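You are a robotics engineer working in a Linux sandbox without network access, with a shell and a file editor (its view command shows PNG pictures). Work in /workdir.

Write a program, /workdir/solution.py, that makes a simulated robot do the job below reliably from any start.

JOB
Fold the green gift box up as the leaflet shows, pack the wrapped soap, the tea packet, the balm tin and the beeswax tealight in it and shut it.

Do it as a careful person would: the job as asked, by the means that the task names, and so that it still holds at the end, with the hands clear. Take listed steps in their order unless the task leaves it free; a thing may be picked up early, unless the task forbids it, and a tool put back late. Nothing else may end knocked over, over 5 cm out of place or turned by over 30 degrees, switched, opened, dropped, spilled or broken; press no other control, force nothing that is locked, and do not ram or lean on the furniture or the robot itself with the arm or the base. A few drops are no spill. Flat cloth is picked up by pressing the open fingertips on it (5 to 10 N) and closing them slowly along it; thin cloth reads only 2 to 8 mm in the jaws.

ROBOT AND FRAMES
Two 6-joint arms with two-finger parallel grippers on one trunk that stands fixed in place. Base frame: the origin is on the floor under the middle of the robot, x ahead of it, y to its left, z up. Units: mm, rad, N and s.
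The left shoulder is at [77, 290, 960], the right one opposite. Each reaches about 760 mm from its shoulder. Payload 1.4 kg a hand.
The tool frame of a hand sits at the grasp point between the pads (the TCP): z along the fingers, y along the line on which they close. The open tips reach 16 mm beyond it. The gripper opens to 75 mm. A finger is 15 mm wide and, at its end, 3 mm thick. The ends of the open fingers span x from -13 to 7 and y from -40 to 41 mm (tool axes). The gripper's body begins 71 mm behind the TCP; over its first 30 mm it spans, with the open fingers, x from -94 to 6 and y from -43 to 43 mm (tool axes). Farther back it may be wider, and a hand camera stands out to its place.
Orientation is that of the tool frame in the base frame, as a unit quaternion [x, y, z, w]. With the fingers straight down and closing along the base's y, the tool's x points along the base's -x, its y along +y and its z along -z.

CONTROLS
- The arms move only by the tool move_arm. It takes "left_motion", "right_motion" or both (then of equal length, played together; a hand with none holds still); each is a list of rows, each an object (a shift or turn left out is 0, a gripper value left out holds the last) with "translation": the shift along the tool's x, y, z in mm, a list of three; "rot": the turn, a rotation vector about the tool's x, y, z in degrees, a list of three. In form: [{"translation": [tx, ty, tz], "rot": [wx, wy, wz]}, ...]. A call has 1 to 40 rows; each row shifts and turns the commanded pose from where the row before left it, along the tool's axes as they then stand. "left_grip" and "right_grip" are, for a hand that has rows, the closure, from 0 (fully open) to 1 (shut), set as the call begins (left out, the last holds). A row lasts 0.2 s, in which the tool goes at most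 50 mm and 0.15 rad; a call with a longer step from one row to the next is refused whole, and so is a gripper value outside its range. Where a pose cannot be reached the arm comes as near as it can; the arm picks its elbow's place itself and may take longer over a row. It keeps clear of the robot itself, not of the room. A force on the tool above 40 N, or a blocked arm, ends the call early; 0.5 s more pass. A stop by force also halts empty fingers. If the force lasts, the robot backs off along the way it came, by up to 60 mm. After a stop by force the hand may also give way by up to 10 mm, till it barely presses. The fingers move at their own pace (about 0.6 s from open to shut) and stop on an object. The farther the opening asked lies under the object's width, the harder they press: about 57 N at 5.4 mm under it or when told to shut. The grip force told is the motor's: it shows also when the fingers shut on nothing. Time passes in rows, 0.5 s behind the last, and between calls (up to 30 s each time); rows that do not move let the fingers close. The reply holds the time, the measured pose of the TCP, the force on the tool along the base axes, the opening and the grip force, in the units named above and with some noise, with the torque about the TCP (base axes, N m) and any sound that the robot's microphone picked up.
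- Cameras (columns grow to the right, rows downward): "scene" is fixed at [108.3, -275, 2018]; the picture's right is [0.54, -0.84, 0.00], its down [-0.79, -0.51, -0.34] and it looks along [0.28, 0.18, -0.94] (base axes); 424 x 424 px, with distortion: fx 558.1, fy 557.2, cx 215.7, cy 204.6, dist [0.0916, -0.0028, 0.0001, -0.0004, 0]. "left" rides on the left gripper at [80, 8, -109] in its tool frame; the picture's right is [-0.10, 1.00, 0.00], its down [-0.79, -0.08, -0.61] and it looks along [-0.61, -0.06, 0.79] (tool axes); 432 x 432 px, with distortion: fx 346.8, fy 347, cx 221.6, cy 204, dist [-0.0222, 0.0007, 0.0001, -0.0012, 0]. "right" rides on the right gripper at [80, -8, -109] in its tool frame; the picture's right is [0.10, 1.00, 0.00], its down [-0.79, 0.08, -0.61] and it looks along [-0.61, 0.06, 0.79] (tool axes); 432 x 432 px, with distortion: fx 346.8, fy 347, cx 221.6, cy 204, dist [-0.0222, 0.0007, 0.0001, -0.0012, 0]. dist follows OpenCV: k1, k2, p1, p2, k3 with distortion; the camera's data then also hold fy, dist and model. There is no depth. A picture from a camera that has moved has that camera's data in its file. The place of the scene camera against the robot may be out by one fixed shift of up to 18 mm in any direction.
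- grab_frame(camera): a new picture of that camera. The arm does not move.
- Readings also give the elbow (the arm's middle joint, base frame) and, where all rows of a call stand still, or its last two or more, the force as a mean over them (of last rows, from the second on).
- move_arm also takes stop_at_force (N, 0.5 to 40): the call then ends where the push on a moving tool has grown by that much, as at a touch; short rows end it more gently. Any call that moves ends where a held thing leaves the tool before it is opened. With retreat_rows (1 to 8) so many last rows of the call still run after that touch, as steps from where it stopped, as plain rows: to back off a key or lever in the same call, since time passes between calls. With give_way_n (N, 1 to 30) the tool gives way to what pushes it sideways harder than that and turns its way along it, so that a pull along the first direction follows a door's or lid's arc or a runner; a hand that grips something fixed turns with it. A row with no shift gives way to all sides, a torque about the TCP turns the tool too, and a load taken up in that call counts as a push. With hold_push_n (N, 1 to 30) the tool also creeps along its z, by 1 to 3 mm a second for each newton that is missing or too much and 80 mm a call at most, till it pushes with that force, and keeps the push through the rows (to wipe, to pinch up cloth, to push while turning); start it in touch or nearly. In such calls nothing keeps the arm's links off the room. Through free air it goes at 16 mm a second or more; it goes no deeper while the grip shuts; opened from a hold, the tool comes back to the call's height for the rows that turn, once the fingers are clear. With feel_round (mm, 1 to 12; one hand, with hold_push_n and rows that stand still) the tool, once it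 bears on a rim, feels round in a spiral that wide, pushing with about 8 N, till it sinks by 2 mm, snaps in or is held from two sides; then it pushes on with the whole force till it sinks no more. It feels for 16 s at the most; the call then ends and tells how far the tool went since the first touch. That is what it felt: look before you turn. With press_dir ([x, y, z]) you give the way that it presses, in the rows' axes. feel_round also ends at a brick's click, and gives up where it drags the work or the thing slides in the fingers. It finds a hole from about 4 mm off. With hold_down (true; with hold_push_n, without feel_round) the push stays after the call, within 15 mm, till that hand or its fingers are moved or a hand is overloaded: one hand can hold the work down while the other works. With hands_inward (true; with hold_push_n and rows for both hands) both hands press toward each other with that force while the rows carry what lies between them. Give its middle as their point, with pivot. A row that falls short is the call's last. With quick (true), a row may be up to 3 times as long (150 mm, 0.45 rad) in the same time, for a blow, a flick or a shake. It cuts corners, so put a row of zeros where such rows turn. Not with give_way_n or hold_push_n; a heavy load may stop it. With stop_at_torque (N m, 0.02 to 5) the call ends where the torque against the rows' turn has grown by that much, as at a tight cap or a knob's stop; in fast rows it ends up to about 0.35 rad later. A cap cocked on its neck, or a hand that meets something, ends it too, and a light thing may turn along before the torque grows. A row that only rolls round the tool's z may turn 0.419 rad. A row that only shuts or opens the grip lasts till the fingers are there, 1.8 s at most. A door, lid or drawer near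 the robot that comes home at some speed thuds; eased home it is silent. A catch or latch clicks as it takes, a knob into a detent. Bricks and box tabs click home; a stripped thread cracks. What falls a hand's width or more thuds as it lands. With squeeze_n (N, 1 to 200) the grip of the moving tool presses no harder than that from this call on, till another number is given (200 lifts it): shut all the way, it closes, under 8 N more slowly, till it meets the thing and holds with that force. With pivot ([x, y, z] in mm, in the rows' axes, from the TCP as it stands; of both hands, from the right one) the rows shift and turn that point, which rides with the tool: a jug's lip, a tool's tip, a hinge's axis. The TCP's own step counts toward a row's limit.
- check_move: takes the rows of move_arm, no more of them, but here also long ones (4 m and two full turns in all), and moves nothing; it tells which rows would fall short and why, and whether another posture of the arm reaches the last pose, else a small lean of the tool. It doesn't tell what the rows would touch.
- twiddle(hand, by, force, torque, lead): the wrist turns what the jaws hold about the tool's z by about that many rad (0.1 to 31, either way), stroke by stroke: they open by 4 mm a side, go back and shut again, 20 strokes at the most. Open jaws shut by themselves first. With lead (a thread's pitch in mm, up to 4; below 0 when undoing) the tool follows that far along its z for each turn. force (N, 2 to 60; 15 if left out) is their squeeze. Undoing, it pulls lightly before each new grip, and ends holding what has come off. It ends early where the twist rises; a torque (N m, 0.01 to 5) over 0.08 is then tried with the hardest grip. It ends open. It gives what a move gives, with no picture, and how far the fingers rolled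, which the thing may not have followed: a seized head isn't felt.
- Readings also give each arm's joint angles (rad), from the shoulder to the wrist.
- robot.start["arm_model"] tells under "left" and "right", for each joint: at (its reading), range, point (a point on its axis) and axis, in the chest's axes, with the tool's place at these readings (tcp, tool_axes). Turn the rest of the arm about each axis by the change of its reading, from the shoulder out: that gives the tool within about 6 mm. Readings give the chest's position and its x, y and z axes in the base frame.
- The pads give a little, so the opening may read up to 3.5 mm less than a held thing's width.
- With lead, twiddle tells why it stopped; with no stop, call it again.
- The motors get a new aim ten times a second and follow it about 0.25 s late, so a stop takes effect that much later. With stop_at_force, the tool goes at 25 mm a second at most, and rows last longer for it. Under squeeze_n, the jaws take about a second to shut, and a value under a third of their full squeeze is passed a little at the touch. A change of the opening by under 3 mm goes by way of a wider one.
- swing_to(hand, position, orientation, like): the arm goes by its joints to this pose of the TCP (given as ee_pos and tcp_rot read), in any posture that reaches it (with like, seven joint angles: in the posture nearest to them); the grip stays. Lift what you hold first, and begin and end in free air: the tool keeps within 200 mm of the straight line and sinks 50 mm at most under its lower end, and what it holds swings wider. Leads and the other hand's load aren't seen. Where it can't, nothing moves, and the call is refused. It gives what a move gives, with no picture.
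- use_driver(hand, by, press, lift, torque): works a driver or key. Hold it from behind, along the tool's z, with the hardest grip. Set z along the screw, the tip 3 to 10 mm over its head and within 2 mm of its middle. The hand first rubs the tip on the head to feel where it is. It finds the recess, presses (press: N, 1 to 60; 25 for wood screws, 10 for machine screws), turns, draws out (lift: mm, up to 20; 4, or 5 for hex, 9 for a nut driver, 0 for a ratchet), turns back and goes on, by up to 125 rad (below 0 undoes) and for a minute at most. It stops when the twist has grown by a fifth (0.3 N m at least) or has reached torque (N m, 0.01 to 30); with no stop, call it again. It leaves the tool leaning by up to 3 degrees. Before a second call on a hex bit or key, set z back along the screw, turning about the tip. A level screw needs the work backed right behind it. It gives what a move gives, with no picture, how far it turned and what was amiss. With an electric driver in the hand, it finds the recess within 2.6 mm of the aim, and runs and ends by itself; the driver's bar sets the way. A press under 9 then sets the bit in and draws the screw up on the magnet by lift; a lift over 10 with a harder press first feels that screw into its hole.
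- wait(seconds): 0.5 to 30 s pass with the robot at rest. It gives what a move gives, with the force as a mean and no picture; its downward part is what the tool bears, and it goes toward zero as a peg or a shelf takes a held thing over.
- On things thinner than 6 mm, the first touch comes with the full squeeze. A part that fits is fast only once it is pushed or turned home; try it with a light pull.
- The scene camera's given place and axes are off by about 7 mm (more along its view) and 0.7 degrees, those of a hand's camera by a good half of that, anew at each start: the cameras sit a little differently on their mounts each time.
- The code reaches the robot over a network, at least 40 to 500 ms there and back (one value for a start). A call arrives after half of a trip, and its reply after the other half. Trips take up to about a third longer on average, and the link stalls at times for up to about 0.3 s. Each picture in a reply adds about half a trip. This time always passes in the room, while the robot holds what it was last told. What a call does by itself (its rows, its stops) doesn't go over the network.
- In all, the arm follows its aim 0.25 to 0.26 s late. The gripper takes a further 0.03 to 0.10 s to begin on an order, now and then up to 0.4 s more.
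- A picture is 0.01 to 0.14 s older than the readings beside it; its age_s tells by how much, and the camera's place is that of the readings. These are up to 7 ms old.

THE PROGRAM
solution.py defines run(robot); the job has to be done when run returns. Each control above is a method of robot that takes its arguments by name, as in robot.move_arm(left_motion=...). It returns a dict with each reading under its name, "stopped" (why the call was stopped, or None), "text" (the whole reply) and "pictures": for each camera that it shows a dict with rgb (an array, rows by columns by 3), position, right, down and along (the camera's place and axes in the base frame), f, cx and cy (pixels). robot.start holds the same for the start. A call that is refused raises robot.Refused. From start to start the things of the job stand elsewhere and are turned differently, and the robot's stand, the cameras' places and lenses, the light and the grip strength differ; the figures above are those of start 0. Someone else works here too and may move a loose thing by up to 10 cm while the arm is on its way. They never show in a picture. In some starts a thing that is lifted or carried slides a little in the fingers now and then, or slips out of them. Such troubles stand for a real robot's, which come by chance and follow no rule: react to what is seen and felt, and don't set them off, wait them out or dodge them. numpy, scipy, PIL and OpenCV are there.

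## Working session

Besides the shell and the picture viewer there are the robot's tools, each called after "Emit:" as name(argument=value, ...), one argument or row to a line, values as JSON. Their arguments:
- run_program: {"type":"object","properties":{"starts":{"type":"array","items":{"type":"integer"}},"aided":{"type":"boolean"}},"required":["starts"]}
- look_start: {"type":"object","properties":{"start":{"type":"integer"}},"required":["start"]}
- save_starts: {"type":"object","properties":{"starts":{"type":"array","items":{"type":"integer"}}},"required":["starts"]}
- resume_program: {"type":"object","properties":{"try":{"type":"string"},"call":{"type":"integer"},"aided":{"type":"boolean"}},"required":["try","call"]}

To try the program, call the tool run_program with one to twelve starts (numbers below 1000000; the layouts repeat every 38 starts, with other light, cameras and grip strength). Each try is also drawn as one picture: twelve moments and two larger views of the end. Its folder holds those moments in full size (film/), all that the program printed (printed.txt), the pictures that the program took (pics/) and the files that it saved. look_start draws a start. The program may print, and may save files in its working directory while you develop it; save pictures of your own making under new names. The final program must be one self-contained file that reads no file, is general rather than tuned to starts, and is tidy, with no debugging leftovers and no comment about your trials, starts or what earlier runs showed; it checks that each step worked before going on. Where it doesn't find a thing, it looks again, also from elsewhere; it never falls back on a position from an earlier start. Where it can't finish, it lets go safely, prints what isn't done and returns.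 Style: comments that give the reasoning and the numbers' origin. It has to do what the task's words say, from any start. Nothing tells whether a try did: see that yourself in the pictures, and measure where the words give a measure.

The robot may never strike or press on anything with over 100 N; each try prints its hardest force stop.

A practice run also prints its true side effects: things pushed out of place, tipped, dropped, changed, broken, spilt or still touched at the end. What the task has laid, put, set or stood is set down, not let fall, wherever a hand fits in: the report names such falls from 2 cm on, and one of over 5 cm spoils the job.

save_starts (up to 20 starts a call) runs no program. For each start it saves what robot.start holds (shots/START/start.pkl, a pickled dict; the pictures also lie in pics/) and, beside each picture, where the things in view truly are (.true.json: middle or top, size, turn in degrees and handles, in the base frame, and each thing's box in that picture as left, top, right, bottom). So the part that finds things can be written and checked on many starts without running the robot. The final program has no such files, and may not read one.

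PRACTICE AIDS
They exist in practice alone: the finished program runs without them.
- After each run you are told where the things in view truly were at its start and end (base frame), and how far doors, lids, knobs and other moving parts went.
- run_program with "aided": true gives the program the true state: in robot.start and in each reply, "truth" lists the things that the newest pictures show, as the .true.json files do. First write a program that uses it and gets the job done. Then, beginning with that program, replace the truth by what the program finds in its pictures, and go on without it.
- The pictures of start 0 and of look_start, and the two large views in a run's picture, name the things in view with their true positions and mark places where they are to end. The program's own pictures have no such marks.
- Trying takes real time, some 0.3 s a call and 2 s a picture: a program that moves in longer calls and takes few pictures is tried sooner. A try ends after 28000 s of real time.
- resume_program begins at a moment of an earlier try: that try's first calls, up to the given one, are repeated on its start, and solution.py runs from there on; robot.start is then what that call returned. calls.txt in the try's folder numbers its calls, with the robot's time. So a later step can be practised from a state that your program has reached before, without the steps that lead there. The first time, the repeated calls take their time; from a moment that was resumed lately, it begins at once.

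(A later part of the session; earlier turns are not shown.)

```bash
cd /workdir; cat src/f_rig.py src/g_look.py
```

```text
# ---------------------------------------------------------------- moving

JAWS = 75.0  # the gripper's widest opening
ROOM_FRAME = Box(ZERO, 0)


def pointing_down(lean, toward=0, roll=0):
    """Tool axes with the fingers down, and then swung out by lean toward a heading."""
    return spin(toward) @ turn(EY * (180 - lean) * DEG) @ spin(roll)


HOME = {hand: Pose([290, 330 * SIDE[hand], 960], pointing_down(5), ZERO) for hand in HANDS}
ASIDE = {hand: Pose([240, 520 * SIDE[hand], 1000], pointing_down(5), ZERO) for hand in HANDS}  # lets the other arm reach across


def from_stand(points):
    """Distance to the robot's stand, which fills x < 165, |y| < 420, z < 860, and to the shoulders' posts on it."""
    x, y, z = points[..., 0], np.abs(points[..., 1]), points[..., 2]
    return np.minimum(np.linalg.norm(np.maximum([x - 165, y - 420, z - 860], 0), axis=0),
                      np.linalg.norm([x - 65, y - 300, np.maximum(z - 1000, 0)], axis=0) - 50)


def gift_gaps(balls, gift):
    return (gift.distance(balls[..., :3]) - balls[..., 3] - 3).min(-1)


class Rig:
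    """The robot, and what is known of the things before it."""

    def __init__(self, robot):
        self.robot, self.reply = robot, robot.start
        self.arms = {hand: Arm(hand, robot.start) for hand in HANDS}
        self.cameras = {hand: Camera(self.arms[hand], robot.start['pictures'][hand]) for hand in HANDS}
        self.room, self.gifts, self._box = Room(), {}, None
        self.tried = Counter()  # how often each step, and each way of doing one, has been tried
        self.expected = {}  # the angles that the step at hand should leave
        self.clicks = 0  # how many have been heard

    @property
    def box(self):
        return self._box

    @box.setter
    def box(self, box):
        """The gifts that are in the box move with it."""
        self.gifts = {name: Gift(name, box.at(*self._box.local(gift.p)), gift.yaw + box.yaw - self._box.yaw) if self.is_packed(gift) else gift
                      for name, gift in self.gifts.items()}
        self._box = box

    def is_packed(self, gift):
        return gift.p[2] > TABLE + CARD / 2 and (np.abs(self.box.local(gift.p)[:2]) < (66, 50)).all()

    def loose_gifts(self):
        return [gift for gift in self.gifts.values() if not self.is_packed(gift)]

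    def read(self, reply):
        self.reply = reply
        self.clicks += str(reply.get('heard')).count('click')
        for arm in self.arms.values():
            arm.read(reply)

    def run(self, targets, openings=None, **options):
        """Play joint targets on one arm or both; the shorter list waits at its end."""
        count, hitches = max(map(len, targets.values())), 0
        paths = {hand: path + path[-1:] * (count - len(path)) for hand, path in targets.items()}
        grips = {hand + '_grip': 1 - width / JAWS for hand, width in (openings or {}).items()}
        for hand in openings or {}:
            self.arms[hand].pinching = False
        while any(paths.values()):
            idle = {hand: np.r_[arm.aim, arm.lead] for hand, arm in self.arms.items() if hand not in paths and arm.lead.any()}
            rows = {hand + '_motion': self.arms[hand].rows(path[:40]) for hand, path in paths.items()}
            try:
                self.read(self.robot.move_arm(**rows, **grips, **options))
            except self.robot.Refused as refusal:
                self.recover_commands(paths)
                raise Trouble(refusal) from None
            stop = self.reply['stopped']
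            grips = grips if stop else {}
            hitch = re.search(r'row (\d+)', stop) if stop else re.search(r'out of reach.*?row (\d+)', self.reply['text'])
            done = min(int(hitch[1]), 40, max(map(len, paths.values()))) - 1 if hitch else 0 if stop else 40
            paths = {hand: path[done:] for hand, path in paths.items()}
            hitches += bool(stop or hitch)
            if stop:
                for arm in self.arms.values():
                    arm.forget_command(arm.trim * ('blocked' not in stop))
                if hitches > 2 or not self.is_harmless(stop, paths):
                    raise Stopped(stop.split(';')[0])
                # A stop takes the push off both hands; build it up again, and go on.
                paths.update({hand: [target] * len(next(iter(paths.values()))) for hand, target in idle.items()})
                paths = {hand: [path[0] * np.repeat([1, share], 6) for share in (0, 0.3, 0.6, 0.85)] + path
                         for hand, path in paths.items()}
            elif hitch:
                self.recover_commands(paths)
                if hitches > 2:
                    raise CutShort('the robot cut a move short')

    def is_harmless(self, stop, paths):
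        """Whether a stop came of a tap on the table, of stiff card at the goal, or of card passing between open jaws."""
        if 'held thing' in stop:
            return not any(arm.pinching for arm in self.arms.values())
        return all(np.linalg.norm(forward(hand, path[0][:6])[0] - self.arms[hand].read_p) < 14 for hand, path in paths.items())

    def recover_commands(self, hands):
        """Rows that were cut short leave the command unknown; a swing to where the hand is sets it anew."""
        for hand in hands:
            self.arms[hand].forget_command(self.arms[hand].trim)
            try:
                self.read(self.robot.swing_to(hand=hand, position=self.reply[hand + '_ee_pos'],
                                              orientation=self.reply[hand + '_tcp_rot'],
                                              like=self.reply[hand + '_joint angles']))
            except self.robot.Refused:
                pass

    def snap(self, hand):
        picture = self.robot.grab_frame(camera=hand)['pictures'][hand]
        view = View(self.cameras[hand], picture, self.arms[OTHER[hand]].balls_now())
        view.mask(self.gifts.values())
        return view

    def clearance(self, balls, gifts, cloud=None):
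        """Room to spare (mm) between an arm and all but the other arm, for one set of balls or an array of sets.

        The stand and the mapped things are given 12 mm. Table and box count only when the box's cloud is given.
        """
        balls = np.delete(balls, np.s_[UPPER:UPPER + 5], -2)
        centres, radii = balls[..., :3], balls[..., 3]
        gaps = np.minimum(from_stand(centres), self.room.distance(centres)) - 12
        gaps[..., MOTOR] = np.minimum(gaps[..., MOTOR], centres[..., MOTOR, 2] - TABLE - 55)  # above the box's walls
        if cloud is not None:
            gaps = np.min([gaps, centres[..., 2] - TABLE - 3, cloud.query(centres, distance_upper_bound=90)[0] - 2], 0)
        return np.min([(gaps - radii).min(-1)] + [gift_gaps(balls, gift) for gift in gifts], 0)

    def route(self, hand, goal, opening, other=None):
        """Targets that take a hand to a pose through free air, and its balls along them.

        If the other arm's balls are given, the way leads round those too.
        """
        arm = self.arms[hand]
        cloud = self.box and cKDTree(self.box.cloud())
        start, end, home = arm.aim, arm.target(goal)[:6], arm.target(HOME[hand])[:6]

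        def raised(q, lift, drawn_in=0):
            p, tool = arm.true(q)[:2]
            for back in drawn_in + np.array([0, 30, 60, 100, -50]):
                above, slack = arm.solve(p + EZ * lift + unit((arm.origin - p) * [1, 1, 0]) * back, tool)[:2]
                if slack > 0.08:
                    return above
            return q

        def balls_at(q):
            p, tool, points, _ = arm.true(q)
            return np.vstack([arm.balls(p, tool, points, opening), np.c_[p + arm.load @ tool.T, [2] * len(arm.load)]])

        detours = [(30,), (70,), (140,), (220,), (50, 100), (110, 180)]
        best = (-np.inf,)
        for stops in ([], *([raised(start, *detour), raised(end, *detour)] for detour in detours),
                      [raised(start, 90), home, raised(end, 90)], [home]):
            corners = [start, *stops, end]
            path = [target for a, b in zip(corners, corners[1:]) for target in arm.joint_line(a, b)]
            joints = [start] + [target[:6] for target in path]
            balls = np.array([balls_at(start)] + [balls_at(q) for a, b in zip(joints, joints[1:]) for q in blend(a, b, 2)])
            gaps = self.clearance(balls, self.gifts.values(), cloud)
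            if other is not None:
                gaps = np.minimum(gaps, [ball_gap(own, other) - 12 for own in balls])
            wanted = min(gaps[0], gaps[-1], 18) - 2
            if gaps.min() > best[0] + 2:
                best = gaps.min(), path, balls[::2]
            if gaps.min() >= wanted:
                break
        if best[0] < min(gaps[0], gaps[-1] * (other is None), 0) - 6:
            raise Trouble('no free way for the %s hand' % hand)
        return best[1:]

    def travel(self, goals, openings=None, detour=True):
        """Take one hand or both to poses: at once if they keep clear of each other, else in turn."""
        openings = openings or {}
        widths = {hand: max(arm.opening, openings.get(hand, 0)) for hand, arm in self.arms.items()}
        now = {hand: arm.balls_now() for hand, arm in self.arms.items()}
        paths, balls = {}, {hand: [now[hand]] for hand in HANDS}

        def go(first):
            for hand in goals:
                self.arms[hand].trim[:] = 0
            self.run({hand: [np.r_[self.arms[hand].aim, np.zeros(6)]] * waits(hand, first) + path
                      for hand, path in paths.items()}, openings)

        def waits(hand, first):
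            return len(paths[first]) if first and hand != first else 0

        for hand, goal in goals.items():
            paths[hand], balls[hand] = self.route(hand, goal, widths[hand])
        wanted = max(12, min(30, *(ball_gap(balls['left'][k], balls['right'][k]) - 3 for k in (0, -1))))
        for first in (None, *goals):
            moments = range(sum(map(len, paths.values())) + 1)
            if all(ball_gap(*(balls[hand][np.clip(k - waits(hand, first), 0, len(balls[hand]) - 1)] for hand in HANDS))
                   >= wanted for k in moments):
                return go(first)
        for first in goals:
            try:
                paths[first], there = self.route(first, goals[first], widths[first], now[OTHER[first]])
                for second in goals.keys() - {first}:
                    paths[second] = self.route(second, goals[second], widths[second], there[-1])[0]
            except Trouble:
                continue
            return go(first)
        dbg('  travel by way of home', detour)  #DBG
        if not detour:
            raise Trouble("the hands are in each other's way")
        self.travel(HOME, detour=False)
        self.travel(goals, openings, detour=False)

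    def let_go(self):
        """Ease the fingers open, and draw low hands back the way they point. One that holds the card down goes last."""
        low = [arm for arm in self.arms.values() if arm.where(TIP)[2] < TABLE + 130]
        for arm in sorted(low, key=lambda arm: -arm.opening - arm.where(TIP)[2]):
            hand, pose = Hand(self, arm.hand), arm.pose()
            hand.untrim()
            with suppress(Trouble):  # a stop has taken the strain off as well
                hand.play([pose] * 3)
                # Springy card follows the jaws as they open.
                for _ in range(4 * (arm.opening > 1)):
                    hand.play([pose] * 3, min(arm.opening + 14, JAWS), squeeze_n=200)
                    if self.reply[arm.hand + '_grip_force'] < 0.6 or arm.opening > JAWS - 2:
                        break
            for way in (unit(EZ - pose.axes[:, 2]), EZ):
                with suppress(Trouble):
                    hand.play([arm.pose().moved(way * 70 * f) for f in blend(0, 1, 6)])
                    break


class Hand:
    """An arm that is given poses, and tells places, in the frame of the thing it works on."""

    def __init__(self, rig, name, frame=ROOM_FRAME):
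        self.rig, self.name, self.arm, self.frame = rig, name, rig.arms[name], frame

    def target(self, pose):
        return self.arm.target(pose.within(self.frame))

    def where(self, point):
        return (self.arm.where(point) - self.frame.p) @ self.frame.axes

    def play(self, poses, opening=None, **options):
        play_together({self: poses}, None if opening is None else {self.name: opening}, **options)

    def glide(self, goal, step=12):
        """Go to a pose in a straight line."""
        poses = self.arm.aimed_pose().line_to(goal.within(self.frame), step)
        self.rig.run({self.name: [self.arm.target(pose) for pose in poses]})

    def settle(self, goal, tolerance=1.5, tries=3):
        settle_together({self: goal}, tolerance, tries)

    def pinch(self, pose, force):
        """Shut the jaws on something with a force (N), and tell how thick it is."""
        self.play([pose] * 7, 0, squeeze_n=force)
        self.arm.pinching = True
        return self.arm.opening

    def sag(self, pose):
        """How far (mm) under a pose the hand sinks if nothing meets its push."""
        target = self.target(pose)
        return forward(self.name, target[:6])[0][2] - forward(self.name, target[:6] + target[6:])[0][2]

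    def untrim(self):
        self.arm.trim[:] = 0


def play_together(poses, openings=None, **options):
    targets = {hand.name: [hand.target(pose) for pose in path] for hand, path in poses.items()}
    next(iter(poses)).rig.run(targets, openings, **options)


def settle_together(goals, tolerance, tries):
    """Friction leaves the joints short of their aim; nudge them until the fingertips are within tolerance (mm)."""
    for _ in range(tries):
        moves = {}
        for hand, goal in goals.items():
            twisted = np.linalg.norm(turn_between(hand.arm.pose().axes, hand.frame.axes @ goal.axes)) > 0.015
            miss = hand.where(TIP) - goal.p - goal.axes @ TIP
            # Friction alone shows as up to about 8 N; beyond that the hand rests on something.
            resting = miss[2] > 0 and hand.arm.force[2] + sum(force[2] for _, force in goal.pushes) > 9
            if not resting and (twisted or np.linalg.norm(miss) > tolerance):
                hand.arm.correct(hand.target(goal))
                moves[hand] = [goal] * 2
        if not moves:
            return
        play_together(moves)

# ---------------------------------------------------------------- looking

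def viewpoint(rig, hand, points, opening, distances, dislike, other):
    """The pose from which a hand's camera shows most of some points, with the other arm's balls at `other`.

    dislike gives a cost from the distance, the line of sight and the tool's axes.
    """
    arm, camera = rig.arms[hand], rig.cameras[hand]
    seat, seat_axes = camera.seat()
    sights = [(0, 0)] + list(product(range(0, 360, 30), (15, 30, 45, 55)))
    table = np.array([(distance, toward, 180 - tilt, roll) for distance in distances
                      for toward, tilt in sights for roll in range(0, 360, 20)], float)
    aimed = Rotation.from_euler('ZYZ', table[:, 1:], degrees=True).as_matrix()
    # The fingers fill the picture's lower middle, so the camera aims a little above them.
    axes = aimed @ turn(EX * (-9 if opening else -14) * DEG)
    eye, tool = points.mean(0) - aimed[..., 2] * table[:, :1], axes @ seat_axes.T
    p = eye - tool @ seat
    _, slack, joints, _ = arm.solve(p, tool)
    keep = slack > 0.1
    table, aimed, axes, eye, tool, p, slack, joints = (a[keep] for a in (table, aimed, axes, eye, tool, p, slack, joints))
    balls = arm.balls(p, tool, joints, opening)
    margin = np.minimum(rig.clearance(balls, rig.gifts.values(), rig.box and cKDTree(rig.box.cloud())) - 20, (slack - 0.1) * 120)
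    pixels = camera.pixels((points - eye[:, None]) @ axes)
    seen = camera.within(pixels)
    columns, rows = (pixels * seen[..., None]).astype(int).transpose(2, 0, 1)
    seen &= camera.hand_mask(opening)[rows, columns] == 0
    value = 40 * seen.mean(1) + np.minimum(margin, 10) - dislike(table[:, 0], aimed[..., 2], tool)
    best = (-np.inf, None)
    for k in np.argsort(-value):
        if value[k] <= best[0]:
            break
        if margin[k] > 0 and ball_gap(balls[k], other) > 45:
            rays, offsets = unit(points - eye[k]), other[:, :3] - eye[k]
            aside = (offsets ** 2).sum(1) - np.maximum(rays @ offsets.T, 0) ** 2
            hidden = seen[k] & (aside < (other[:, 3] + 20) ** 2).any(1)
            best = max(best, (value[k] - 40 * hidden.mean(), k))
    if best[1] is None:
        return None, None
    return Pose(p[best[1]], tool[best[1]], ZERO), balls[best[1]]


def tilt_of(sight):
    return np.arccos(np.clip(-sight[..., 2], -1, 1)) / DEG


def look(rig, points, distances, tilt, stereo=True):
    """Take a picture with each hand of its points, from about that tilt, both at once. The fingers are shut."""
    goals, sights = {}, []
    balls = {hand: rig.arms[hand].balls_at(rig.arms[hand].target(HOME[hand])[:6], 0) for hand in HANDS}
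    for hand in points:
        def dislike(distance, sight, tool):
            # Each hand keeps to its own side, and two lines of sight tell most when 50 degrees apart.
            cost = 0.04 * (distance - distances[0]) + 0.25 * np.abs(tilt_of(sight) - tilt) + 12 * np.maximum(SIDE[hand] * sight[:, 1] + 0.2, 0)
            return cost + sum(0.25 * np.maximum(50 - np.arccos(np.clip(sight @ before, -1, 1)) / DEG, 0) for before in sights)

        pose, there = viewpoint(rig, hand, points[hand], 0, distances, dislike, balls[OTHER[hand]])
        if pose:
            goals[hand], balls[hand] = pose, there
            sights += [unit(points[hand].mean(0) - pose.p - pose.axes @ rig.cameras[hand].seat()[0])] * stereo
    with suppress(CutShort):  # a picture from nearby does as well
        rig.travel({**HOME, **goals}, dict.fromkeys(goals, 0))
    return [rig.snap(hand) for hand in goals]


def patch(x, y, half):
    """Points over a square of the table."""
    return table_grid((x - half, y - half), (x + half + 1, y + half + 1), half / 3).reshape(-1, 3)


def survey(rig, shift):
    """Pictures of all the table that the arms can reach, in overlapping squares."""
    views = []
    for left, right in (((400, 380), (380, -380)), ((480, 500), (480, -250)), ((600, 330), (580, -330)),
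                        ((580, 130), (380, -130)), ((380, 130), (580, -130))):
        squares = {'left': patch(*left, 140) + shift, 'right': patch(*right, 140) + shift}
        views += look(rig, squares, (450, 520), 10, stereo=False)
    return views


def calibration_views(rig, hand):
    """Six pictures of the blank with the fingers open, from postures as unlike as may be."""
    rig.travel({OTHER[hand]: HOME[OTHER[hand]]})
    outline, views = rig.box.corners(), []
    for y, nearest in ((60, 420), (-40, 320), (170, 320), (60, 330), (0, 280), (130, 280)):
        def dislike(distance, sight, tool):
            alike = [np.arccos(np.clip(((tool * view.tool).sum((1, 2)) - 1) / 2, -1, 1)) / DEG for view in views]
            return 0.08 * (distance - nearest) + 0.4 * np.maximum(tilt_of(sight) - 35, 0) - 0.4 * np.min(alike + [0 * distance + 50], 0)

        points = outline[np.abs(rig.box.local(outline)[:, 1] - y) < 190]
        pose, _ = viewpoint(rig, hand, points, JAWS, nearest + np.array([0, 70, 150, 250]), dislike,
                            rig.arms[OTHER[hand]].balls_now())
        if pose:
            with suppress(CutShort):
                rig.travel({hand: pose}, {hand: JAWS})
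            views.append(rig.snap(hand))
    return views


def get_bearings(rig):
    """Find the blank, calibrate the arms on it, and map the table and the gifts."""
    spread = np.r_[30, 30, 5, [1] * len(CREASES)]
    for shift in (ZERO, np.array([-50, 60, 0]), np.array([50, -60, 0])):
        wide = survey(rig, shift)
        rig.box, area = search_box(wide, Box([450, -100], 0), 400, range(0, 360, 10), 30)
        dbg('coarse', rig.box.p, rig.box.yaw, int(area))  #DBG
        if area < 40000:  # under half of the blank
            continue
        rig.room.assume(rig.box.p[0] + 140)
        close = {hand: calibration_views(rig, hand) for hand in HANDS[::-1]}
        views = wide + close['right'] + close['left']
        (box, _, share), = fit_boxes([(rig.box, spread, views)], (40, 40, 30, 30, 20, 15, 10, 6, 4, 3, 3), True)
        for view in views:
            view.mask()
        tips = [tip for own in close.values() if own for tip in fingertips(own)]
        (rig.box, _, share), = fit_boxes([(box, spread, views)], (4, 3, 3), True, tips)
        dbg('calibrated %.2f' % share, len(views), len(tips), 'tips')  #DBG
        if share > 0.65:  # a sound fit has 0.8 to 0.9 of its edges in place
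            break
        for arm in rig.arms.values():
            arm.errors = np.zeros(18)
    else:
        raise Trouble('the flat box was not found')
    rig.box = Box(rig.box.p, rig.box.yaw)
    rig.room.find_edges(views)
    for name in GIFT_SHAPES:
        note_gift(rig, name, views)
    rig.room.find_things(views, wide, rig.box, rig.gifts.values())
    missing = [name for name in GIFT_SHAPES if name not in rig.gifts]
    for name in missing:
        seek_gift(rig, name)
    if missing:
        rig.room.find_things(views, wide, rig.box, rig.gifts.values())


def note_gift(rig, name, views, middle=None, reach=0):
    """Search views for a gift, about a place or all over the table, and note where it lies."""
    low, high = (rig.room.near, rig.room.right), (780, 560)
    if middle is not None:
        low, high = np.maximum(middle[:2] - reach, low), middle[:2] + reach
    gift = find_gift(name, views, low, high, rig.gifts.values(), 0 if middle is None else middle[2] - TABLE)
    gift = dbg_found(name, gift, len(views))  #DBG
    if gift:
        rig.gifts[name] = gift
    return gift


def confirm_gift(rig, hand, gift):
    """Look at a gift from the hand that is over it, and note where it lies."""
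    seen = trace_gift(rig.snap(hand), gift, rig.box)
    dbg_traced(gift, seen)  #DBG
    if seen:
        rig.gifts[gift.name] = seen
    return seen


def seek_gift(rig, name, last=None):
    """Look for a gift about where it last was, and then all over the table."""
    rig.gifts.pop(name, None)
    if last is not None:
        for half in (90, 150):
            if note_gift(rig, name, look(rig, dict.fromkeys(HANDS, patch(*last[:2], half)), (330, 400, 470), 10), last, half + 30):
                return
    for shift in ([40, 50, 0], [-60, -40, 0]):
        if note_gift(rig, name, survey(rig, np.array(shift))):
            return
    raise Trouble('the %s was not found' % name)


def check_box(rig):
    """Look at the box and fit it anew. The creases in rig.expected have been worked, and should have those angles."""
    expected, views = rig.expected, []
    before = {name: rig.box.angles[name] for name in expected}
    moved = [kin for name in expected for kin in family(name)]
    # A step may have worked, or not at all, or halfway.
    outcomes = [rig.box.bent({name: angle + (before[name] - angle) * f for name, angle in expected.items()})
                for f in (0, 0.5, 1)[:3 if expected else 1]]
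    guess = outcomes[0]
    for nearest, tilt in ((330, 35), (440, 20), (380, 45)):
        points = np.vstack([guess.corners()] + [guess.corners([name]) for name in moved] * 3)
        views = views[-2:] + look(rig, dict.fromkeys(HANDS, points), (nearest, nearest + 70, nearest + 150), tilt)
        if not views:
            continue
        box, spread, share = measure_box(views, guess, before)
        for outcome in outcomes:
            if share < 0.65:  # it may have slid, or someone may have moved it by up to 10 cm
                found = search_box(views, outcome, 150, guess.yaw + np.arange(-48, 49, 6), 0)[0]
                box, spread, share = max((box, spread, share), measure_box(views, found, before), key=lambda fit: fit[2])
        dbg_box(rig, box, spread, share)  #DBG
        if share > 0.45:
            guess = box
            if share > 0.6 and all(spread[3 + CREASES.index(name)] < 3 for name in expected if name not in ['top'] + hidden_creases(box)):
                break
    if share <= 0.45:
        raise Trouble('the box does not look as it should')
    rig.box, rig.expected = box, {}


def confirm_box(rig, hand):
    """Just before touching the box, see that it is still there, and take this arm's own word for where."""
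    spread = np.r_[3, 3, 1, [2] * len(CREASES)]
    view = rig.snap(hand)
    (box, left, share), = fit_boxes([(rig.box, spread, [view])], (14, 8, 5, 4))
    dbg('  confirm %.2f' % share, rig.box.local(box.p), '%.1f' % (box.yaw - rig.box.yaw), len(view.edges(box, 4)[0]))  #DBG
    if share < 0.3 and len(view.edges(box, 4)[0]) > 25:
        raise Trouble('the box has been moved')
    rig.box = Box(box.p, box.yaw, rig.box.angles)
```

```bash
cd /workdir; cat src/h_plan.py src/l_job.py
```

```text
# ---------------------------------------------------------------- choosing how to do a step

AMPLE = 15.0  # mm of clearance beyond which more is no better
# A plan's score is the worth of its tightest clearance, less its costs. Above GOOD
# only the safety margins are touched; under WORST the hands would meet something.
GOOD, WORST = -9.0, -22.0
Plan = namedtuple('Plan', 'score hand way other_way balls')
NO_PLAN = Plan(-40.0, None, None, None, None)


def worth(margin):
    """What a clearance counts for; eating into the safety margins counts three times."""
    return np.minimum(margin, AMPLE) + 2 * np.minimum(margin, 0)


class Part:
    """One hand's part in a step: the ways to do it, each with a cost and key poses in the box's frame.

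    The hand is to keep clear of the cloud, and to be able to press down with `need` (N),
    and to give the `last_push` (a force) at its last key pose.
    """

    def __init__(self, ways, costs, keys, opening, cloud, need=None, shortlist=40, last_push=None):
        self.ways, self.costs, self.opening, self.shortlist = ways, np.array(costs), opening, shortlist
        self.last_push = last_push
        self.p, self.axes = (np.array([[getattr(pose, field) for pose in row] for row in keys]) for field in ('p', 'axes'))
        self.need = None if need is None else np.broadcast_to(need, len(ways))
        balls = np.vstack([hand_balls('left', opening)[~ENDS], hand_balls('right', opening)[8]])
        centres = balls[:, :3] @ np.swapaxes(self.axes, -1, -2) + self.p[..., None, :]
        gaps = np.minimum(centres[..., 2] - 3, cKDTree(cloud).query(centres, distance_upper_bound=52)[0] - 2)
        self.margins = (gaps - balls[:, 3]).min((1, 2))

    def reach(self, rig, hand, boxes, ways):
        """Poses, joints, margins and costs of some ways with the box at these places, as far as the arm alone tells."""
        p = np.concatenate([box.p + self.p[ways] @ box.axes.T for box in boxes], 1)
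        axes = np.concatenate([box.axes @ self.axes[ways] for box in boxes], 1)
        _, slack, points, joint_axes = rig.arms[hand].solve(p, axes)
        margins, costs = np.minimum(self.margins[ways], (slack.min(1) - 0.08) * 120), self.costs[ways]
        tips = p + axes @ TIP
        if self.need is not None:
            margins = np.minimum(margins, rig.room.inside(tips).min(1) - 5)
            costs = costs + 40 * np.maximum(0, 1 - strongest_press(tips, points, joint_axes, EZ).min(1) / self.need[ways])
        if self.last_push is not None:
            share = strongest_press(tips[:, -1], points[:, -1], joint_axes[:, -1], boxes[-1].axes @ self.last_push)
            costs = costs + 30 * np.maximum(0, 1 - share)
        return p, axes, points, margins, costs

    def rate(self, rig, hand, boxes, gifts):
        """The most promising ways, with their margins, costs and balls."""
        ways = np.nonzero(self.margins > -8)[0]
        p, axes, points, margins, costs = self.reach(rig, hand, boxes, ways)
        best = np.argsort(costs - worth(margins))
        best = best[margins[best] > -8][:self.shortlist]
        balls = rig.arms[hand].balls(p[best], axes[best], points[best], self.opening)
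        margins = np.minimum(margins[best], rig.clearance(balls, gifts).min(1))
        if self.need is not None:  # a pressing hand's command lies lower, and nearer the stand
            sunk = balls[..., :MOTOR + 1, :] - [10, 0, 40, 0]
            margins = np.minimum(margins, (from_stand(sunk[..., :3]) - sunk[..., 3] - 12).min((1, 2)))
        return [self.ways[k] for k in ways[best]], margins, costs[best], balls


def low_corner(axes):
    """x of that corner of a fingertip which meets a level surface first."""
    return -5 * np.clip(axes[2, 0] / 0.1, -1, 1)


# How a holding hand may lean, toward which heading, and rolled by how much.
STANCES = list(product((10, 18, 25, 32, 40, 48), range(0, 360, 30), (0, 45, -45, 90, -90)))
STANCE_AXES = [pointing_down(*stance) for stance in STANCES]


def holding(spots, cloud, shortlist=300):
    """The part of a hand that presses the card down, on one of some spots given as (need, x, y, z)."""
    ways = [(spot[1:], k) for spot in spots for k in range(len(STANCES))]
    needs = np.repeat([spot[0] for spot in spots], len(STANCES))
    costs = 0.05 * np.array([STANCES[k][0] for _, k in ways]) + 40 * np.maximum(0, 1 - Hold.FORCE / needs)
    keys = [[Pose((x, y, z + lift), STANCE_AXES[k]) for lift in (0, 50)] for (x, y, z), k in ways]
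    return Part(ways, costs, keys, 0, cloud, np.minimum(needs, Hold.FORCE), shortlist)


class Hold(Hand):
    """A hand that presses the card on the table with its shut fingertips."""

    FORCE = 20.0

    def __init__(self, rig, name, way):
        super().__init__(rig, name, rig.box)
        self.spot, self.axes, self.force = np.array(way[0], float), STANCE_AXES[way[1]], self.FORCE
        self.corner = np.array([low_corner(self.axes), 0, 16])

    def pose(self, height, share=0):
        return Pose(self.spot + EZ * height, self.axes, self.corner, -EZ * self.force * share)

    def landing(self):
        return [self.pose(height) for height in (38, 26, 16, 10, 6, 3, 0, -2)]

    def press(self):
        poses = self.landing()
        while True:
            try:
                return self.play(poses + [self.pose(0, share) for share in blend(0, 1, 5)])
            except Stopped:  # the arm counts as blocked a little sooner in some postures
                poses, self.force = [], 0.8 * self.force
                if self.force < 10:
                    raise

    def release(self):
        self.play([self.pose(0, share) for share in (0.6, 0.3, 0)] + [self.pose(height) for height in (10, 30, 50)])


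class Step:
    """Something done to the box by a working hand, mostly with the other one's help.

    A step is laid out in the box's own frame, so it can be tried for size wherever the box may stand.
    """

    help = None  # the other hand's part
    # Key poses of the helper and of the worker that must clear each other, and how far the former is sunk.
    meetings = ((0, slice(None), 0), (0, slice(None), 40), (1, 0, 0))
    footing = ()  # places that must have the table under them

    def __init__(self, box, name):
        self.box, self.name, self.label = Box(ZERO, 0, box.angles), name, (type(self).__name__, name)

    def mismatch(self, way, other_ways):
        """Cost of combining a way with each of the helper's."""
        return 0

    def stands(self, rig, box, margin=0):
        return all(rig.room.inside(box.at(*point)) > margin for point in self.footing)

    def plan(self, rig, boxes, gifts, floor=NO_PLAN.score):
        """The best pair of ways above a floor, with the box at these places. Ways tried before count less."""
        best = NO_PLAN._replace(score=floor)
        for hand in HANDS * self.stands(rig, boxes[0]):
            ways, margins, costs, balls = self.work.rate(rig, hand, boxes, gifts)
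            costs = costs + [5 * rig.tried[self.label, hand, way] for way in ways]
            helper = None
            for k in np.argsort(costs - worth(margins)):
                if worth(margins[k]) - costs[k] <= best.score:
                    break
                if not self.help:
                    best = Plan(worth(margins[k]) - costs[k], hand, ways[k], None, balls[k])
                    break
                helper = helper or self.help.rate(rig, OTHER[hand], boxes, gifts)
                other_ways, other_margins, other_costs, other_balls = helper
                if not other_ways:
                    break
                cost = costs[k] + other_costs + self.mismatch(ways[k], other_ways)
                margin = np.minimum(other_margins, margins[k])
                order = np.argsort(cost - worth(margin))
                for some in np.split(order, range(20, len(order), 20)):
                    if worth(margin[some[0]]) - cost[some[0]] <= best.score:
                        break
                    # The robot judges arms by their commands, and a pressing hand's lies some 40 mm lower.
                    gaps = [self.gaps(other_balls[some, theirs] - [0, 0, sunk, 0], balls[k, own]) - 12
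                            for theirs, own, sunk in self.meetings]
                    scores = worth(np.minimum(margin[some], np.min(gaps, 0))) - cost[some]
                    if scores.max() > best.score:
                        j = some[scores.argmax()]
                        best = Plan(scores.max(), hand, ways[k], other_ways[j], np.vstack([balls[k], other_balls[j]]))
        return best if best.hand else NO_PLAN

    @staticmethod
    def gaps(sets, balls):
        """Gap between some balls and each of several sets. Neighbours overlap, so the outermost will do."""
        sets, balls = sets[..., OUTERMOST, :], balls[..., OUTERMOST, :].reshape(-1, 4)
        nearest = (cdist(sets[..., :3].reshape(-1, 3), balls[:, :3]) - balls[:, 3]).min(1)
        return (nearest.reshape(len(sets), -1) - sets[..., 3]).min(1)

    def take_up(self, rig, plan, hover, opening):
        """Bring the hands over their places, look once more, and have the helper hold the card down."""
        other = OTHER[plan.hand]
        waiting = Hold(rig, other, plan.other_way).pose(50).within(rig.box) if self.help else ASIDE[other]
        rig.travel({plan.hand: hover.within(rig.box), other: waiting}, {plan.hand: opening, other: 0})
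        confirm_box(rig, plan.hand)
        hold = self.help and Hold(rig, other, plan.other_way)
        if hold:
            hold.press()
        return Hand(rig, plan.hand, rig.box), hold

# ---------------------------------------------------------------- the job

MOST_TRIES = 6


def next_fold(box, tried):
    """The leaflet's next step that the box still needs before it is packed, or None."""
    def tries(name):
        return tried['Overfold', name] + tried['FoldEar', name]

    def short(name, wanted, enough):
        return box.bend(name) < (wanted if tries(name) < 2 else enough)

    def farther(name, angle):
        return angle + 4 * min(tries(name), 2)

    def stand(name, angle):
        """A flat panel is first levered open, so that a fingertip can get under it."""
        if box.bend(name) < 9 and tried['Lever', name] < 3 + tries(name):
            return Lever(box, name)
        return Overfold(box, name, farther(name, angle))

    if box.angles['front'] < 25:
        for mark in '+-':
            # A side that leans out jams the inner wall with its ear, and cannot be bent farther once the ears are in.
            if max(box.angles['front ear' + mark], box.angles['back ear' + mark]) < 35 and short('side' + mark, 83, 79):
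                return stand('side' + mark, 155)
        for ear in ('front ear+', 'front ear-'):
            if short(ear, 80, 72):
                return FoldEar(box, ear, farther(ear, 160))
    for ear in ('back ear+', 'back ear-'):
        if box.angles['back'] < 25 and short(ear, 85, 76):
            return FoldEar(box, ear, farther(ear, 165))
    if not is_locked(box):
        if box.angles['front'] < 25 and short('top', 70, 55):
            return Overfold(box, 'top', farther('top', 155))
        return Overfold(box, 'front', farther('front', 90)) if box.angles['front'] < 35 else RollIn(box)
    if box.angles['back'] < 25:
        for wing in ('wing+', 'wing-'):
            if short(wing, 84, 78):
                return stand(wing, 158)
        if short('flap', 48, 42):
            return stand('flap', 108)
    return StandBack(box) if box.angles['back'] < 33 else None


def steps_from(step):
    """A step and those that should follow it."""
    steps, box, tried = [step], step.box, Counter()
    while not isinstance(steps[-1], Shut) and len(steps) < 24:
        box = box.bent(steps[-1].result)
        tried[steps[-1].label] = 2
        steps.append(next_fold(box, tried) or Shut(box))
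    return steps


def make_room(rig, step):
    """Plan a step; while it does not fit, move the box, or the gifts that are in its way."""
    shifts, stuck = 0, False
    for rounds_left in range(5, -1, -1):
        plan = step.plan(rig, [rig.box], rig.loose_gifts())
        dbg('plan', *step.label, '%.0f' % plan.score, plan[1:4])  #DBG
        if plan.score > GOOD or not rounds_left:
            break
        free = step.plan(rig, [rig.box], [])
        gifts = gifts_under(rig, free)
        floor = WORST if stuck else GOOD if free.score > GOOD else max(free.score + 3, WORST)
        # One shift of the box is less work than moving two gifts.
        crowded = stuck or len(gifts) > 1 and not shifts
        place = shifts < 3 and (free.score <= GOOD or crowded) and best_place(rig, steps_from(step), floor)
        if place:
            shift_box(rig, place)
            shifts, stuck = shifts + 1, False
        elif gifts and not stuck:
            low = free.balls[free.balls[..., 2] - free.balls[..., 3] < TABLE + 40][:, :3]
            stuck = not all(park(rig, gift.name, low) for gift in gifts)
        else:
            break
    if plan.score < WORST:
        raise Trouble('there is no room for the hands at the ' + step.name)
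    return plan


def work(rig, step):
    """Do a step, and see what came of it."""
    if rig.tried[step.label] >= MOST_TRIES:
        raise GiveUp('the %s does not stay folded' % step.name)
    plan = make_room(rig, step)
    rig.tried.update([step.label, (step.label, plan.hand, plan.way)])
    rig.expected = step.result
    step.perform(rig, plan)
    check_box(rig)


def pack(rig, name):
    carry = plan_packing(rig, rig.gifts[name])
    dbg('pack', name, '%.0f' % carry.score)  #DBG
    rig.tried[name] += 1
    if rig.tried[name] > MOST_TRIES:
        raise GiveUp('the %s does not get into the box' % name)
    if carry.score > GOOD or carry.score > WORST and rig.tried[name] > 2:
        carry_gift(rig, carry)
    elif not park(rig, name, np.zeros((0, 3)), to_pack=True):
        raise Trouble('there is no way to move the ' + name)


def advance(rig):
    """Do the next thing that the job needs. False when there is none."""
    dbg_save(rig)  #DBG
    if is_shut(rig.box):
        return False
    fold = next_fold(rig.box, rig.tried)
    waiting = [name for name in BERTHS if not rig.is_packed(rig.gifts[name])]
    if fold:
        work(rig, fold)
    elif waiting and not rig.tried['packing place']:
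        rig.tried['packing place'] += 1
        shift_box(rig, packing_place(rig))
    elif waiting:
        pack(rig, waiting[0])
    else:
        work(rig, Shut(rig.box))
    return True


def recover(rig):
    """Get the hands clear, and find out how things now stand."""
    rig.let_go()
    check_box(rig)
    for name in GIFT_SHAPES:
        if name not in rig.gifts:
            seek_gift(rig, name)


def do_job(rig):
    mishaps, shaken = 0, False
    while True:
        try:
            if shaken:
                recover(rig)
            shaken = False
            if not advance(rig):
                return
        except Trouble as trouble:
            print('Trouble:', trouble)
            mishaps, shaken = mishaps + 1, True
            if mishaps > 12:
                raise GiveUp(trouble) from None


def run(robot):
    rig = Rig(robot)
    try:
        get_bearings(rig)
        do_job(rig)
        print('The box is folded, packed and shut.')
    except (Trouble, GiveUp) as reason:
        print('Not done:', reason)
        rig.let_go()
    try:
        rig.travel(HOME)
    except Trouble as trouble:
        print('The hands stay where they are:', trouble)
```

```bash
cd /workdir; sed -n 1,290p src/i_fold.py
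```

```text
# ---------------------------------------------------------------- folding

# A crease that has been bent to an angle springs back to 0.62 of what lay beyond 13 degrees.
# So each panel is folded well past the upright, and then stands by itself.
def rest_angle(bent_to):
    return 0.62 * (bent_to - 13)


# For each kind of panel: its length from the crease, the moment at which that
# crease yields (N mm), and where along the crease a hand may work.
FOLDS = {'side': (49.6, 170, (0, -35, 35)), 'wing': (42, 150, (0, -15, 15)), 'flap': (41.5, 200, (0, -35, 35)),
         'top': (55.3, 220, (0,)), 'front': (50.5, 230, (0,))}
FLIPS = (1, -1)  # the two ways round that the hand can be


def straddle(out, flip, lean, tilt):
    """Fingers down and closing along `out`; lean turns the tool about that line, tilt lifts the outer finger."""
    upright = np.column_stack([cross(EZ, flip * out), flip * out, -EZ])
    return turn(cross(out, EZ) * tilt * DEG) @ turn(out * lean * DEG) @ upright


def hold_spots(box, name):
    """Where the card can be held down while a panel is worked, as (need, x, y, z).

    The need (N) keeps the box from sliding, at a friction of 0.5, and from lifting behind the finger.
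    """
    if name.startswith('wing'):
        spots = [(18, -32 * PANELS[name][2][0], y) for y in (140, 165, 195, 225)]
    elif name == 'flap':
        spots = [(16, x, y) for x in (-35, 0, 35) for y in (130, 150, 170)]
    elif name.startswith('side'):
        spots = [(18, x, y) for x in (-45, 0, 45) for y in (-50, 0, 50)] + [(23, 0, 95), (23, 0, -95)]
    elif name == 'top':
        spots = [(15, 0, 0), (15, 0, 25), (18, 0, 95), (20, 0, 140)]
    elif name == 'front':
        spots = [(17, x, y) for x in (-35, 0, 35) for y in (-10, 5, 20)]
    elif name == 'inner':
        spots = [(14, 0, 30), (18, 0, 95), (19, 0, 110)]
    elif name == 'back':
        spots = [(1100 / (69 + y), x, y) for x in (-20, 0, 20) for y in (-20, -5, 10)]
    elif is_locked(box):
        return [(10, x, -65, 53) for x in (-50, 0, 50)] + [(10, x, -20, CARD) for x in (-40, 40)]
    else:
        spots = [(10, 0, y) for y in (10, 95, -95, 170, 220)]
    return [(*spot, CARD) for spot in spots if lies_flat(box, spot[2])]


def lies_flat(box, y):
    """Whether the card's middle strip lies on the table at y."""
    return all(box.angles[name] < 6 for name, beyond in (('front', y < -69), ('back', y > 69), ('lid', y > 118)) if beyond)


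class PanelStep(Step):
    """A step that turns a panel about a crease that lies on the table."""

    def __init__(self, box, name):
        super().__init__(box, name)
        self.length, self.moment, self.spots = FOLDS[name.rstrip('+-')]
        self.crease, self.out, self.along = self.box.crease(name)
        self.start = self.box.bend(name)

    def axes_and_corner(self, flip, lean, tilt):
        return straddle(self.out, flip, lean, tilt), low_corner(straddle(self.out, flip, lean, 0))


class Lever(PanelStep):
    """Lever a flat panel up with one hand: one fingertip pins the card, the other grips the panel's edge and rises."""

    def __init__(self, box, name):
        super().__init__(box, name)
        self.opening, play = (75, 4.5) if self.length > 45 else (70, 6.5)
        self.pin = self.crease * [1, 1, 0] - self.out * (self.opening + 1.5 - self.length * cos(self.start) - play)
        self.result = {name: 17}
        self.footing = [self.pin]
        # The hand's tilt in each stroke. Two take a panel far enough for a fingertip to fit under it.
        self.tops = (22, 28)
        ways = list(product(self.spots, FLIPS, (0, 15, -15, 25, -25, 35, -35)))
        keys = [[self.pose(way, 0), self.pose(way, self.tops[-1], opening=62), self.pose(way, 0, 50)] for way in ways]
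        self.work = Part(ways, [0.1 * abs(lean) + 0.05 * abs(spot) for spot, _, lean in ways], keys, 70,
                         self.box.cloud([name]), need=24)

    def pose(self, way, tilt, height=0, force=0, opening=None):
        spot, flip, lean = way
        axes, corner = self.axes_and_corner(flip, lean, tilt)
        point = [corner, -flip * ((opening or self.opening) / 2 + 1.5), 16]
        return Pose(self.pin + self.along * spot + EZ * (CARD + height), axes, point, -EZ * force)

    def perform(self, rig, plan):
        way = plan.way
        level = -np.arcsin(CARD / self.opening) / DEG - 0.3  # both tips down: one on the card, one on the table
        hand, _ = self.take_up(rig, plan, self.pose(way, level, 50), self.opening)
        hand.glide(self.pose(way, level, 8))
        hand.settle(self.pose(way, level, 6))
        state = (level, 24, self.opening)  # tilt, force, opening
        hand.play([self.pose(way, level, height) for height in (4, 2, 0, -2, -3)]
                  + [self.pose(way, level, 0, 24 * share) for share in (0.25, 0.5, 0.75, 1, 1)])

        def rock(tilt, force=24, opening=None, grip=None, pace=3, **options):
            nonlocal state
            goal = (tilt, force, opening or hand.arm.opening)
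            steps = blend(state, goal, int(max(3, abs(tilt - state[0]) / pace)))
            hand.play([self.pose(way, tilt, 0, force, opening) for tilt, force, opening in steps], grip, **options)
            state = goal
            dbg_at(rig, 'rock %.0f op %.1f pin %s' % (tilt, hand.arm.opening, hand.where(self.pose(way, 0, opening=hand.arm.opening).point) - self.pose(way, 0).place), self.name)  #DBG

        # Take the weight off the outer finger, or friction keeps it from closing.
        for _ in range(4):
            pin = self.pose(way, level).point + [0, way[1] * 1.5, 0]
            lever = hand.arm.where(ZERO) - hand.arm.where(pin)
            if (hand.arm.torque + cross(lever, hand.arm.force) / 1000) @ rig.box.axes @ self.along < 0.6:
                break
            level += 0.5
            rock(level)
        for stroke, top in enumerate(self.tops, 1):
            rock(level, opening=hand.arm.opening - 6, grip=0, squeeze_n=13)
            rock(level)
            rock(top)
            slipped = hand.arm.opening < self.length - 6
            state = (top, 24, hand.arm.opening)
            rock(top, opening=self.opening, grip=self.opening, squeeze_n=200)
            if slipped or stroke == len(self.tops):
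                break
            rock(level, 20, pace=4)
            crept = hand.where(self.pose(way, level).point) - self.pose(way, level).place
            self.pin = self.pin + 0.7 * crept * [1, 1, 0]
        hand.play([self.pose(way, top, 0, 24 * share) for share in (0.6, 0.3, 0)]
                  + [self.pose(way, top, height) for height in (10, 30, 50, 70)])


class Overfold(PanelStep):
    """Push a panel up and over with the shut fingertips, while the other hand holds the card down."""

    def __init__(self, box, name, end):
        super().__init__(box, name)
        self.end, self.flat = end, self.start < 7
        self.depth = min(11 if self.start < 45 else 17, self.length * sin(self.start) - 1)  # of the fingertips below the panel's edge
        self.before = self.tip(self.start, self.depth) + [14, 1]
        kin = ['front', 'top', 'inner', 'tab+', 'tab-'] if name in ('top', 'front') else [name]
        self.result = {name: rest_angle(end)}
        if name == 'top':
            self.result = {'front': box.angles['front'], 'top': rest_angle(end)}
        elif name == 'front':
            self.result['top'] = 72
        elif name.startswith('side'):  # its ears catch on the base as it goes over
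            self.result.update({ear + name[-1]: box.angles[ear + name[-1]] or -15 for ear in ('front ear', 'back ear')})
        if self.start < 20:
            self.footing = [self.crease + self.out * (self.length + 20) + self.along * spot for spot in self.spots]
        angles = [self.start, max(self.start, 60), min(100, end), end]
        ways = list(product(self.spots, FLIPS, (0, 15, -15, 30, -30), (-10, -3, 4, 10) if self.flat else (-20, -10, -3, 6)))
        places = [self.before + [0, 50], self.before] + [self.tip(angle, self.depth) for angle in angles[1:]]
        # Fingertips that lean in over a flat panel tend to ride up its edge.
        costs = [0.04 * abs(spot) + 0.1 * abs(lean) + 0.2 * abs(tilt + 5) + 6 * (self.flat and tilt < -3) for spot, _, lean, tilt in ways]
        self.work = Part(ways, costs, [[self.pose(way, place) for place in places] for way in ways], 0, self.box.cloud(kin),
                         shortlist=60, last_push=(EZ * cos(end) - self.out * sin(end)) * self.resistance(end))
        self.help = holding(hold_spots(box, name), np.vstack([self.box.bent({name: angle}).cloud() for angle in angles]))

    def resistance(self, angle):
        """The force (N) that turns the panel on. From 134 degrees a side's ears bear on the card beneath, and must bend too."""
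        return self.moment / self.length + self.name.startswith('side') * np.interp(angle, (134, 148), (0, 10))

    def tip(self, angle, depth):
        """Where the fingertips are, out from the crease and above it, with the panel at an angle."""
        if angle <= 90:
            return np.array([self.length * cos(angle) + 1, self.length * sin(angle) - depth])
        return (self.length - max(11, depth - (angle - 90) / 8)) * np.array([cos(angle - 2.5), sin(angle - 2.5)])

    def pose(self, way, place, force=ZERO):
        spot, flip, lean, tilt = way
        axes, corner = self.axes_and_corner(flip, lean, tilt)
        return Pose(self.crease + self.along * spot + self.out * place[0] + EZ * place[1], axes, [corner, -2 * flip, 16], force)

    def slant(self, way, spots):
        """How far the line from a hold to the panel's edge runs askew."""
        line = self.crease + self.along * way[0] + self.out * self.length - spots
        return line @ self.along / (line @ self.out)

    def mismatch(self, way, other_ways):
        # The box swivels about a hold that is out of line with the push.
        return 60 * np.maximum(0, np.abs(self.slant(way, np.array([spot for spot, _ in other_ways]))) - 0.12)

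    def perform(self, rig, plan):
        way, start, depth = plan.way, self.start, self.depth
        outward = self.out + self.along * self.slant(way, np.array(plan.other_way[0]))

        def radial(angle):
            return outward * cos(angle) + EZ * sin(angle)

        hand, hold = self.take_up(rig, plan, self.pose(way, self.before + [0, 50]), 0)
        hand.glide(self.pose(way, self.before + [0, 4]))
        hand.settle(self.pose(way, self.before + [0, 3]), 2.5)
        if self.flat:
            if not any(self.raise_edge(hand, way, radial) for _ in range(3)):
                raise Trouble('the fingers slip off the edge of the ' + self.name)
            start, depth = 13, self.length * sin(13) - 1

        def along_panel(angle):
            """While the panel is low, only a push toward its crease keeps the fingertips under it."""
            return 4.5 * np.clip((85 - angle) / 45, 0, 1)

        def push(angle):
            # The crease is a spring until it is back where it was bent to before.
            across = self.resistance(angle) * min(1, (angle - start) / (0.6 * start + 10))
            return self.pose(way, self.tip(angle, depth), radial(angle + 90) * across - radial(angle) * along_panel(angle))

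        hand.glide(self.pose(way, self.tip(start, depth)), 5)
        poses = [self.pose(way, self.tip(start, depth), -self.out * along_panel(start) * share) for share in (0.3, 0.7, 1, 1)]
        angle = start
        for goal in sorted({min(goal, self.end) for goal in (65, 100, 130, 180) if goal > start}):
            hand.play(poses + [push(a) for a in blend(angle, goal, int((goal - angle) / (7 if angle < 130 else 4)) + 1)])
            angle, poses = goal, []
            if angle > 70:
                hand.settle(push(angle), *((1.5, 4) if angle == self.end else (4, 1)))
            dbg_at(rig, 'push %d %s' % (angle, hand.where(push(angle).point) - push(angle).place), self.name)  #DBG
        # Follow the panel back as it springs, so that it does not flick the box about.
        hand.untrim()
        rest = self.tip(angle - 70, depth)
        hand.play([self.pose(way, self.tip(angle - back, depth), radial(angle - back + 90) * self.resistance(angle - 1.5 * back) * max(0, 1 - back / 50))
                   for back in (3, 8, *range(15, 70, 10))] + [self.pose(way, rest + step) for step in ([10, 8], [18, 25], [24, 45])])
        hold.release()

    def raise_edge(self, hand, way, radial):
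        """Press on a flat panel's edge, and take it up by friction until it stays open enough to get under."""
        length, top = self.length, 62 if self.name == 'top' else 40
        lift = self.moment / length
        squeeze = max(6.5, lift / 0.7 + 1)  # the pads hold on card at a friction of about 0.8

        def tip():
            offset = hand.where(self.pose(way, ZERO).point) - self.crease
            return np.array([offset @ self.out, offset[2]])

        def lifting(angle, share=1):
            force = radial(angle + 90) * lift * min(1, angle / (top - 15)) - radial(angle) * (squeeze + 0.5 * (angle < 8))
            return self.pose(way, self.tip(angle, 1.5) + felt, force * share)

        # The fingertip slides in along the table, so part of the push goes into friction at first.
        approach = ((8, 0.15), (5, 0.4), (2, 0.6), (1, 0.8), (1, 1), (1, 1), (1, 1))
        hand.play([self.pose(way, [length + 10, z]) for z in (1, -1, -3)]
                  + [self.pose(way, [length + gap, -1.5], -EZ * 3 - radial(0) * (squeeze + 0.5) * share) for gap, share in approach])
        felt = np.array([np.clip(tip()[0] - length - 1, -5, 3), 0])  # where the edge truly is
        for angles in ((0, 3, 6, 10, 14, 18, 22, 22), [*range(26, top + 1, 4), top]):
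            hand.play([lifting(angle) for angle in angles])
            angle = angles[-1]
            # Without the edge to stop it, the push carries the fingertip 15 mm and more toward the crease.
            held = np.linalg.norm(tip() - felt) > length - 8
            dbg_at(hand.rig, 'edge %.1f lifted %s %s' % (felt[0], tip() - felt, held), 'front', 'top', 'inner', self.name)  #DBG
            if not held:
                break
        edge = self.tip(angle, 1.5)
        away = self.pose(way, edge + [22, 3])
        hand.play([lifting(angle, share) for share in (0.6, 0.3, 0)]
                  + [self.pose(way, edge + [10, 3]), away] + away.line_to(self.pose(way, [length + 12, 3]), 10))
        hand.settle(self.pose(way, [length + 12, 2]), 2)
        return held


class FoldEar(Step):
    """Pinch an ear of a standing side from above, and swing it in about its upright crease."""

    def __init__(self, box, name, end):
        super().__init__(box, name)
        self.side, self.start, self.end = PANELS[name][0], box.angles[name], end
        self.result = {self.side: box.angles[self.side], name: rest_angle(end - 3)}
        angles = np.linspace(self.start, end, 6)
        ways = list(product(FLIPS, (0, 12, 24, 36, -12, -24), (-45, -10, 10, 25)))
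        keys = [[self.pose(way, self.start, 50), *(self.pose(way, angle) for angle in angles), self.pose(way, 85, 50)] for way in ways]
        # Jaws that come down askew of the ear are apt to land on it.
        costs = [0.1 * abs(lean) + np.interp(ahead - self.start, (0, 35, 70), (0, 3, 18)) for _, lean, ahead in ways]
        self.work = Part(ways, costs, keys, 20, self.box.cloud([name]))
        self.help = holding(hold_spots(box, name), np.vstack([self.box.bent({name: angle}).cloud() for angle in angles]))

    def pose(self, way, angle, back=0):
        """lean is within the ear's plane; to spare the wrist's range, the hand may begin turned ahead of the ear."""
        flip, lean, ahead = way
        up, out = EX * PANELS[self.side][2][0], EY * PANELS[self.name][2][1]
        axes, origin = self.box.bent({self.side: 88, self.name: angle}).frame(self.name)
        fingers, across = -(up * cos(lean) + out * sin(lean)), flip * (out * cos(lean) - up * sin(lean))
        tool = spin(up[0] * out[1] * max(ahead - angle, 0)) @ axes @ np.column_stack([across, cross(fingers, across), fingers])
        pinch = up * 116 + out * (111 if flip > 0 else 102) + EZ * CARD / 2
        return Pose(origin + axes @ pinch - tool[:, 2] * back, tool)

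    def perform(self, rig, plan):
        way, angle = plan.way, self.start
        hand, hold = self.take_up(rig, plan, self.pose(way, angle, 50), 45 + 0.4 * max(way[2] - angle, 0))
        hand.settle(self.pose(way, angle, 35), 3)
        hand.glide(self.pose(way, angle), 10)
        hand.settle(self.pose(way, angle), 2)
        if not 1 < hand.pinch(self.pose(way, angle), 40) < 6:
            raise Trouble('the %s is not in the fingers' % self.name)
        for goal in (45, 90, self.end):
```

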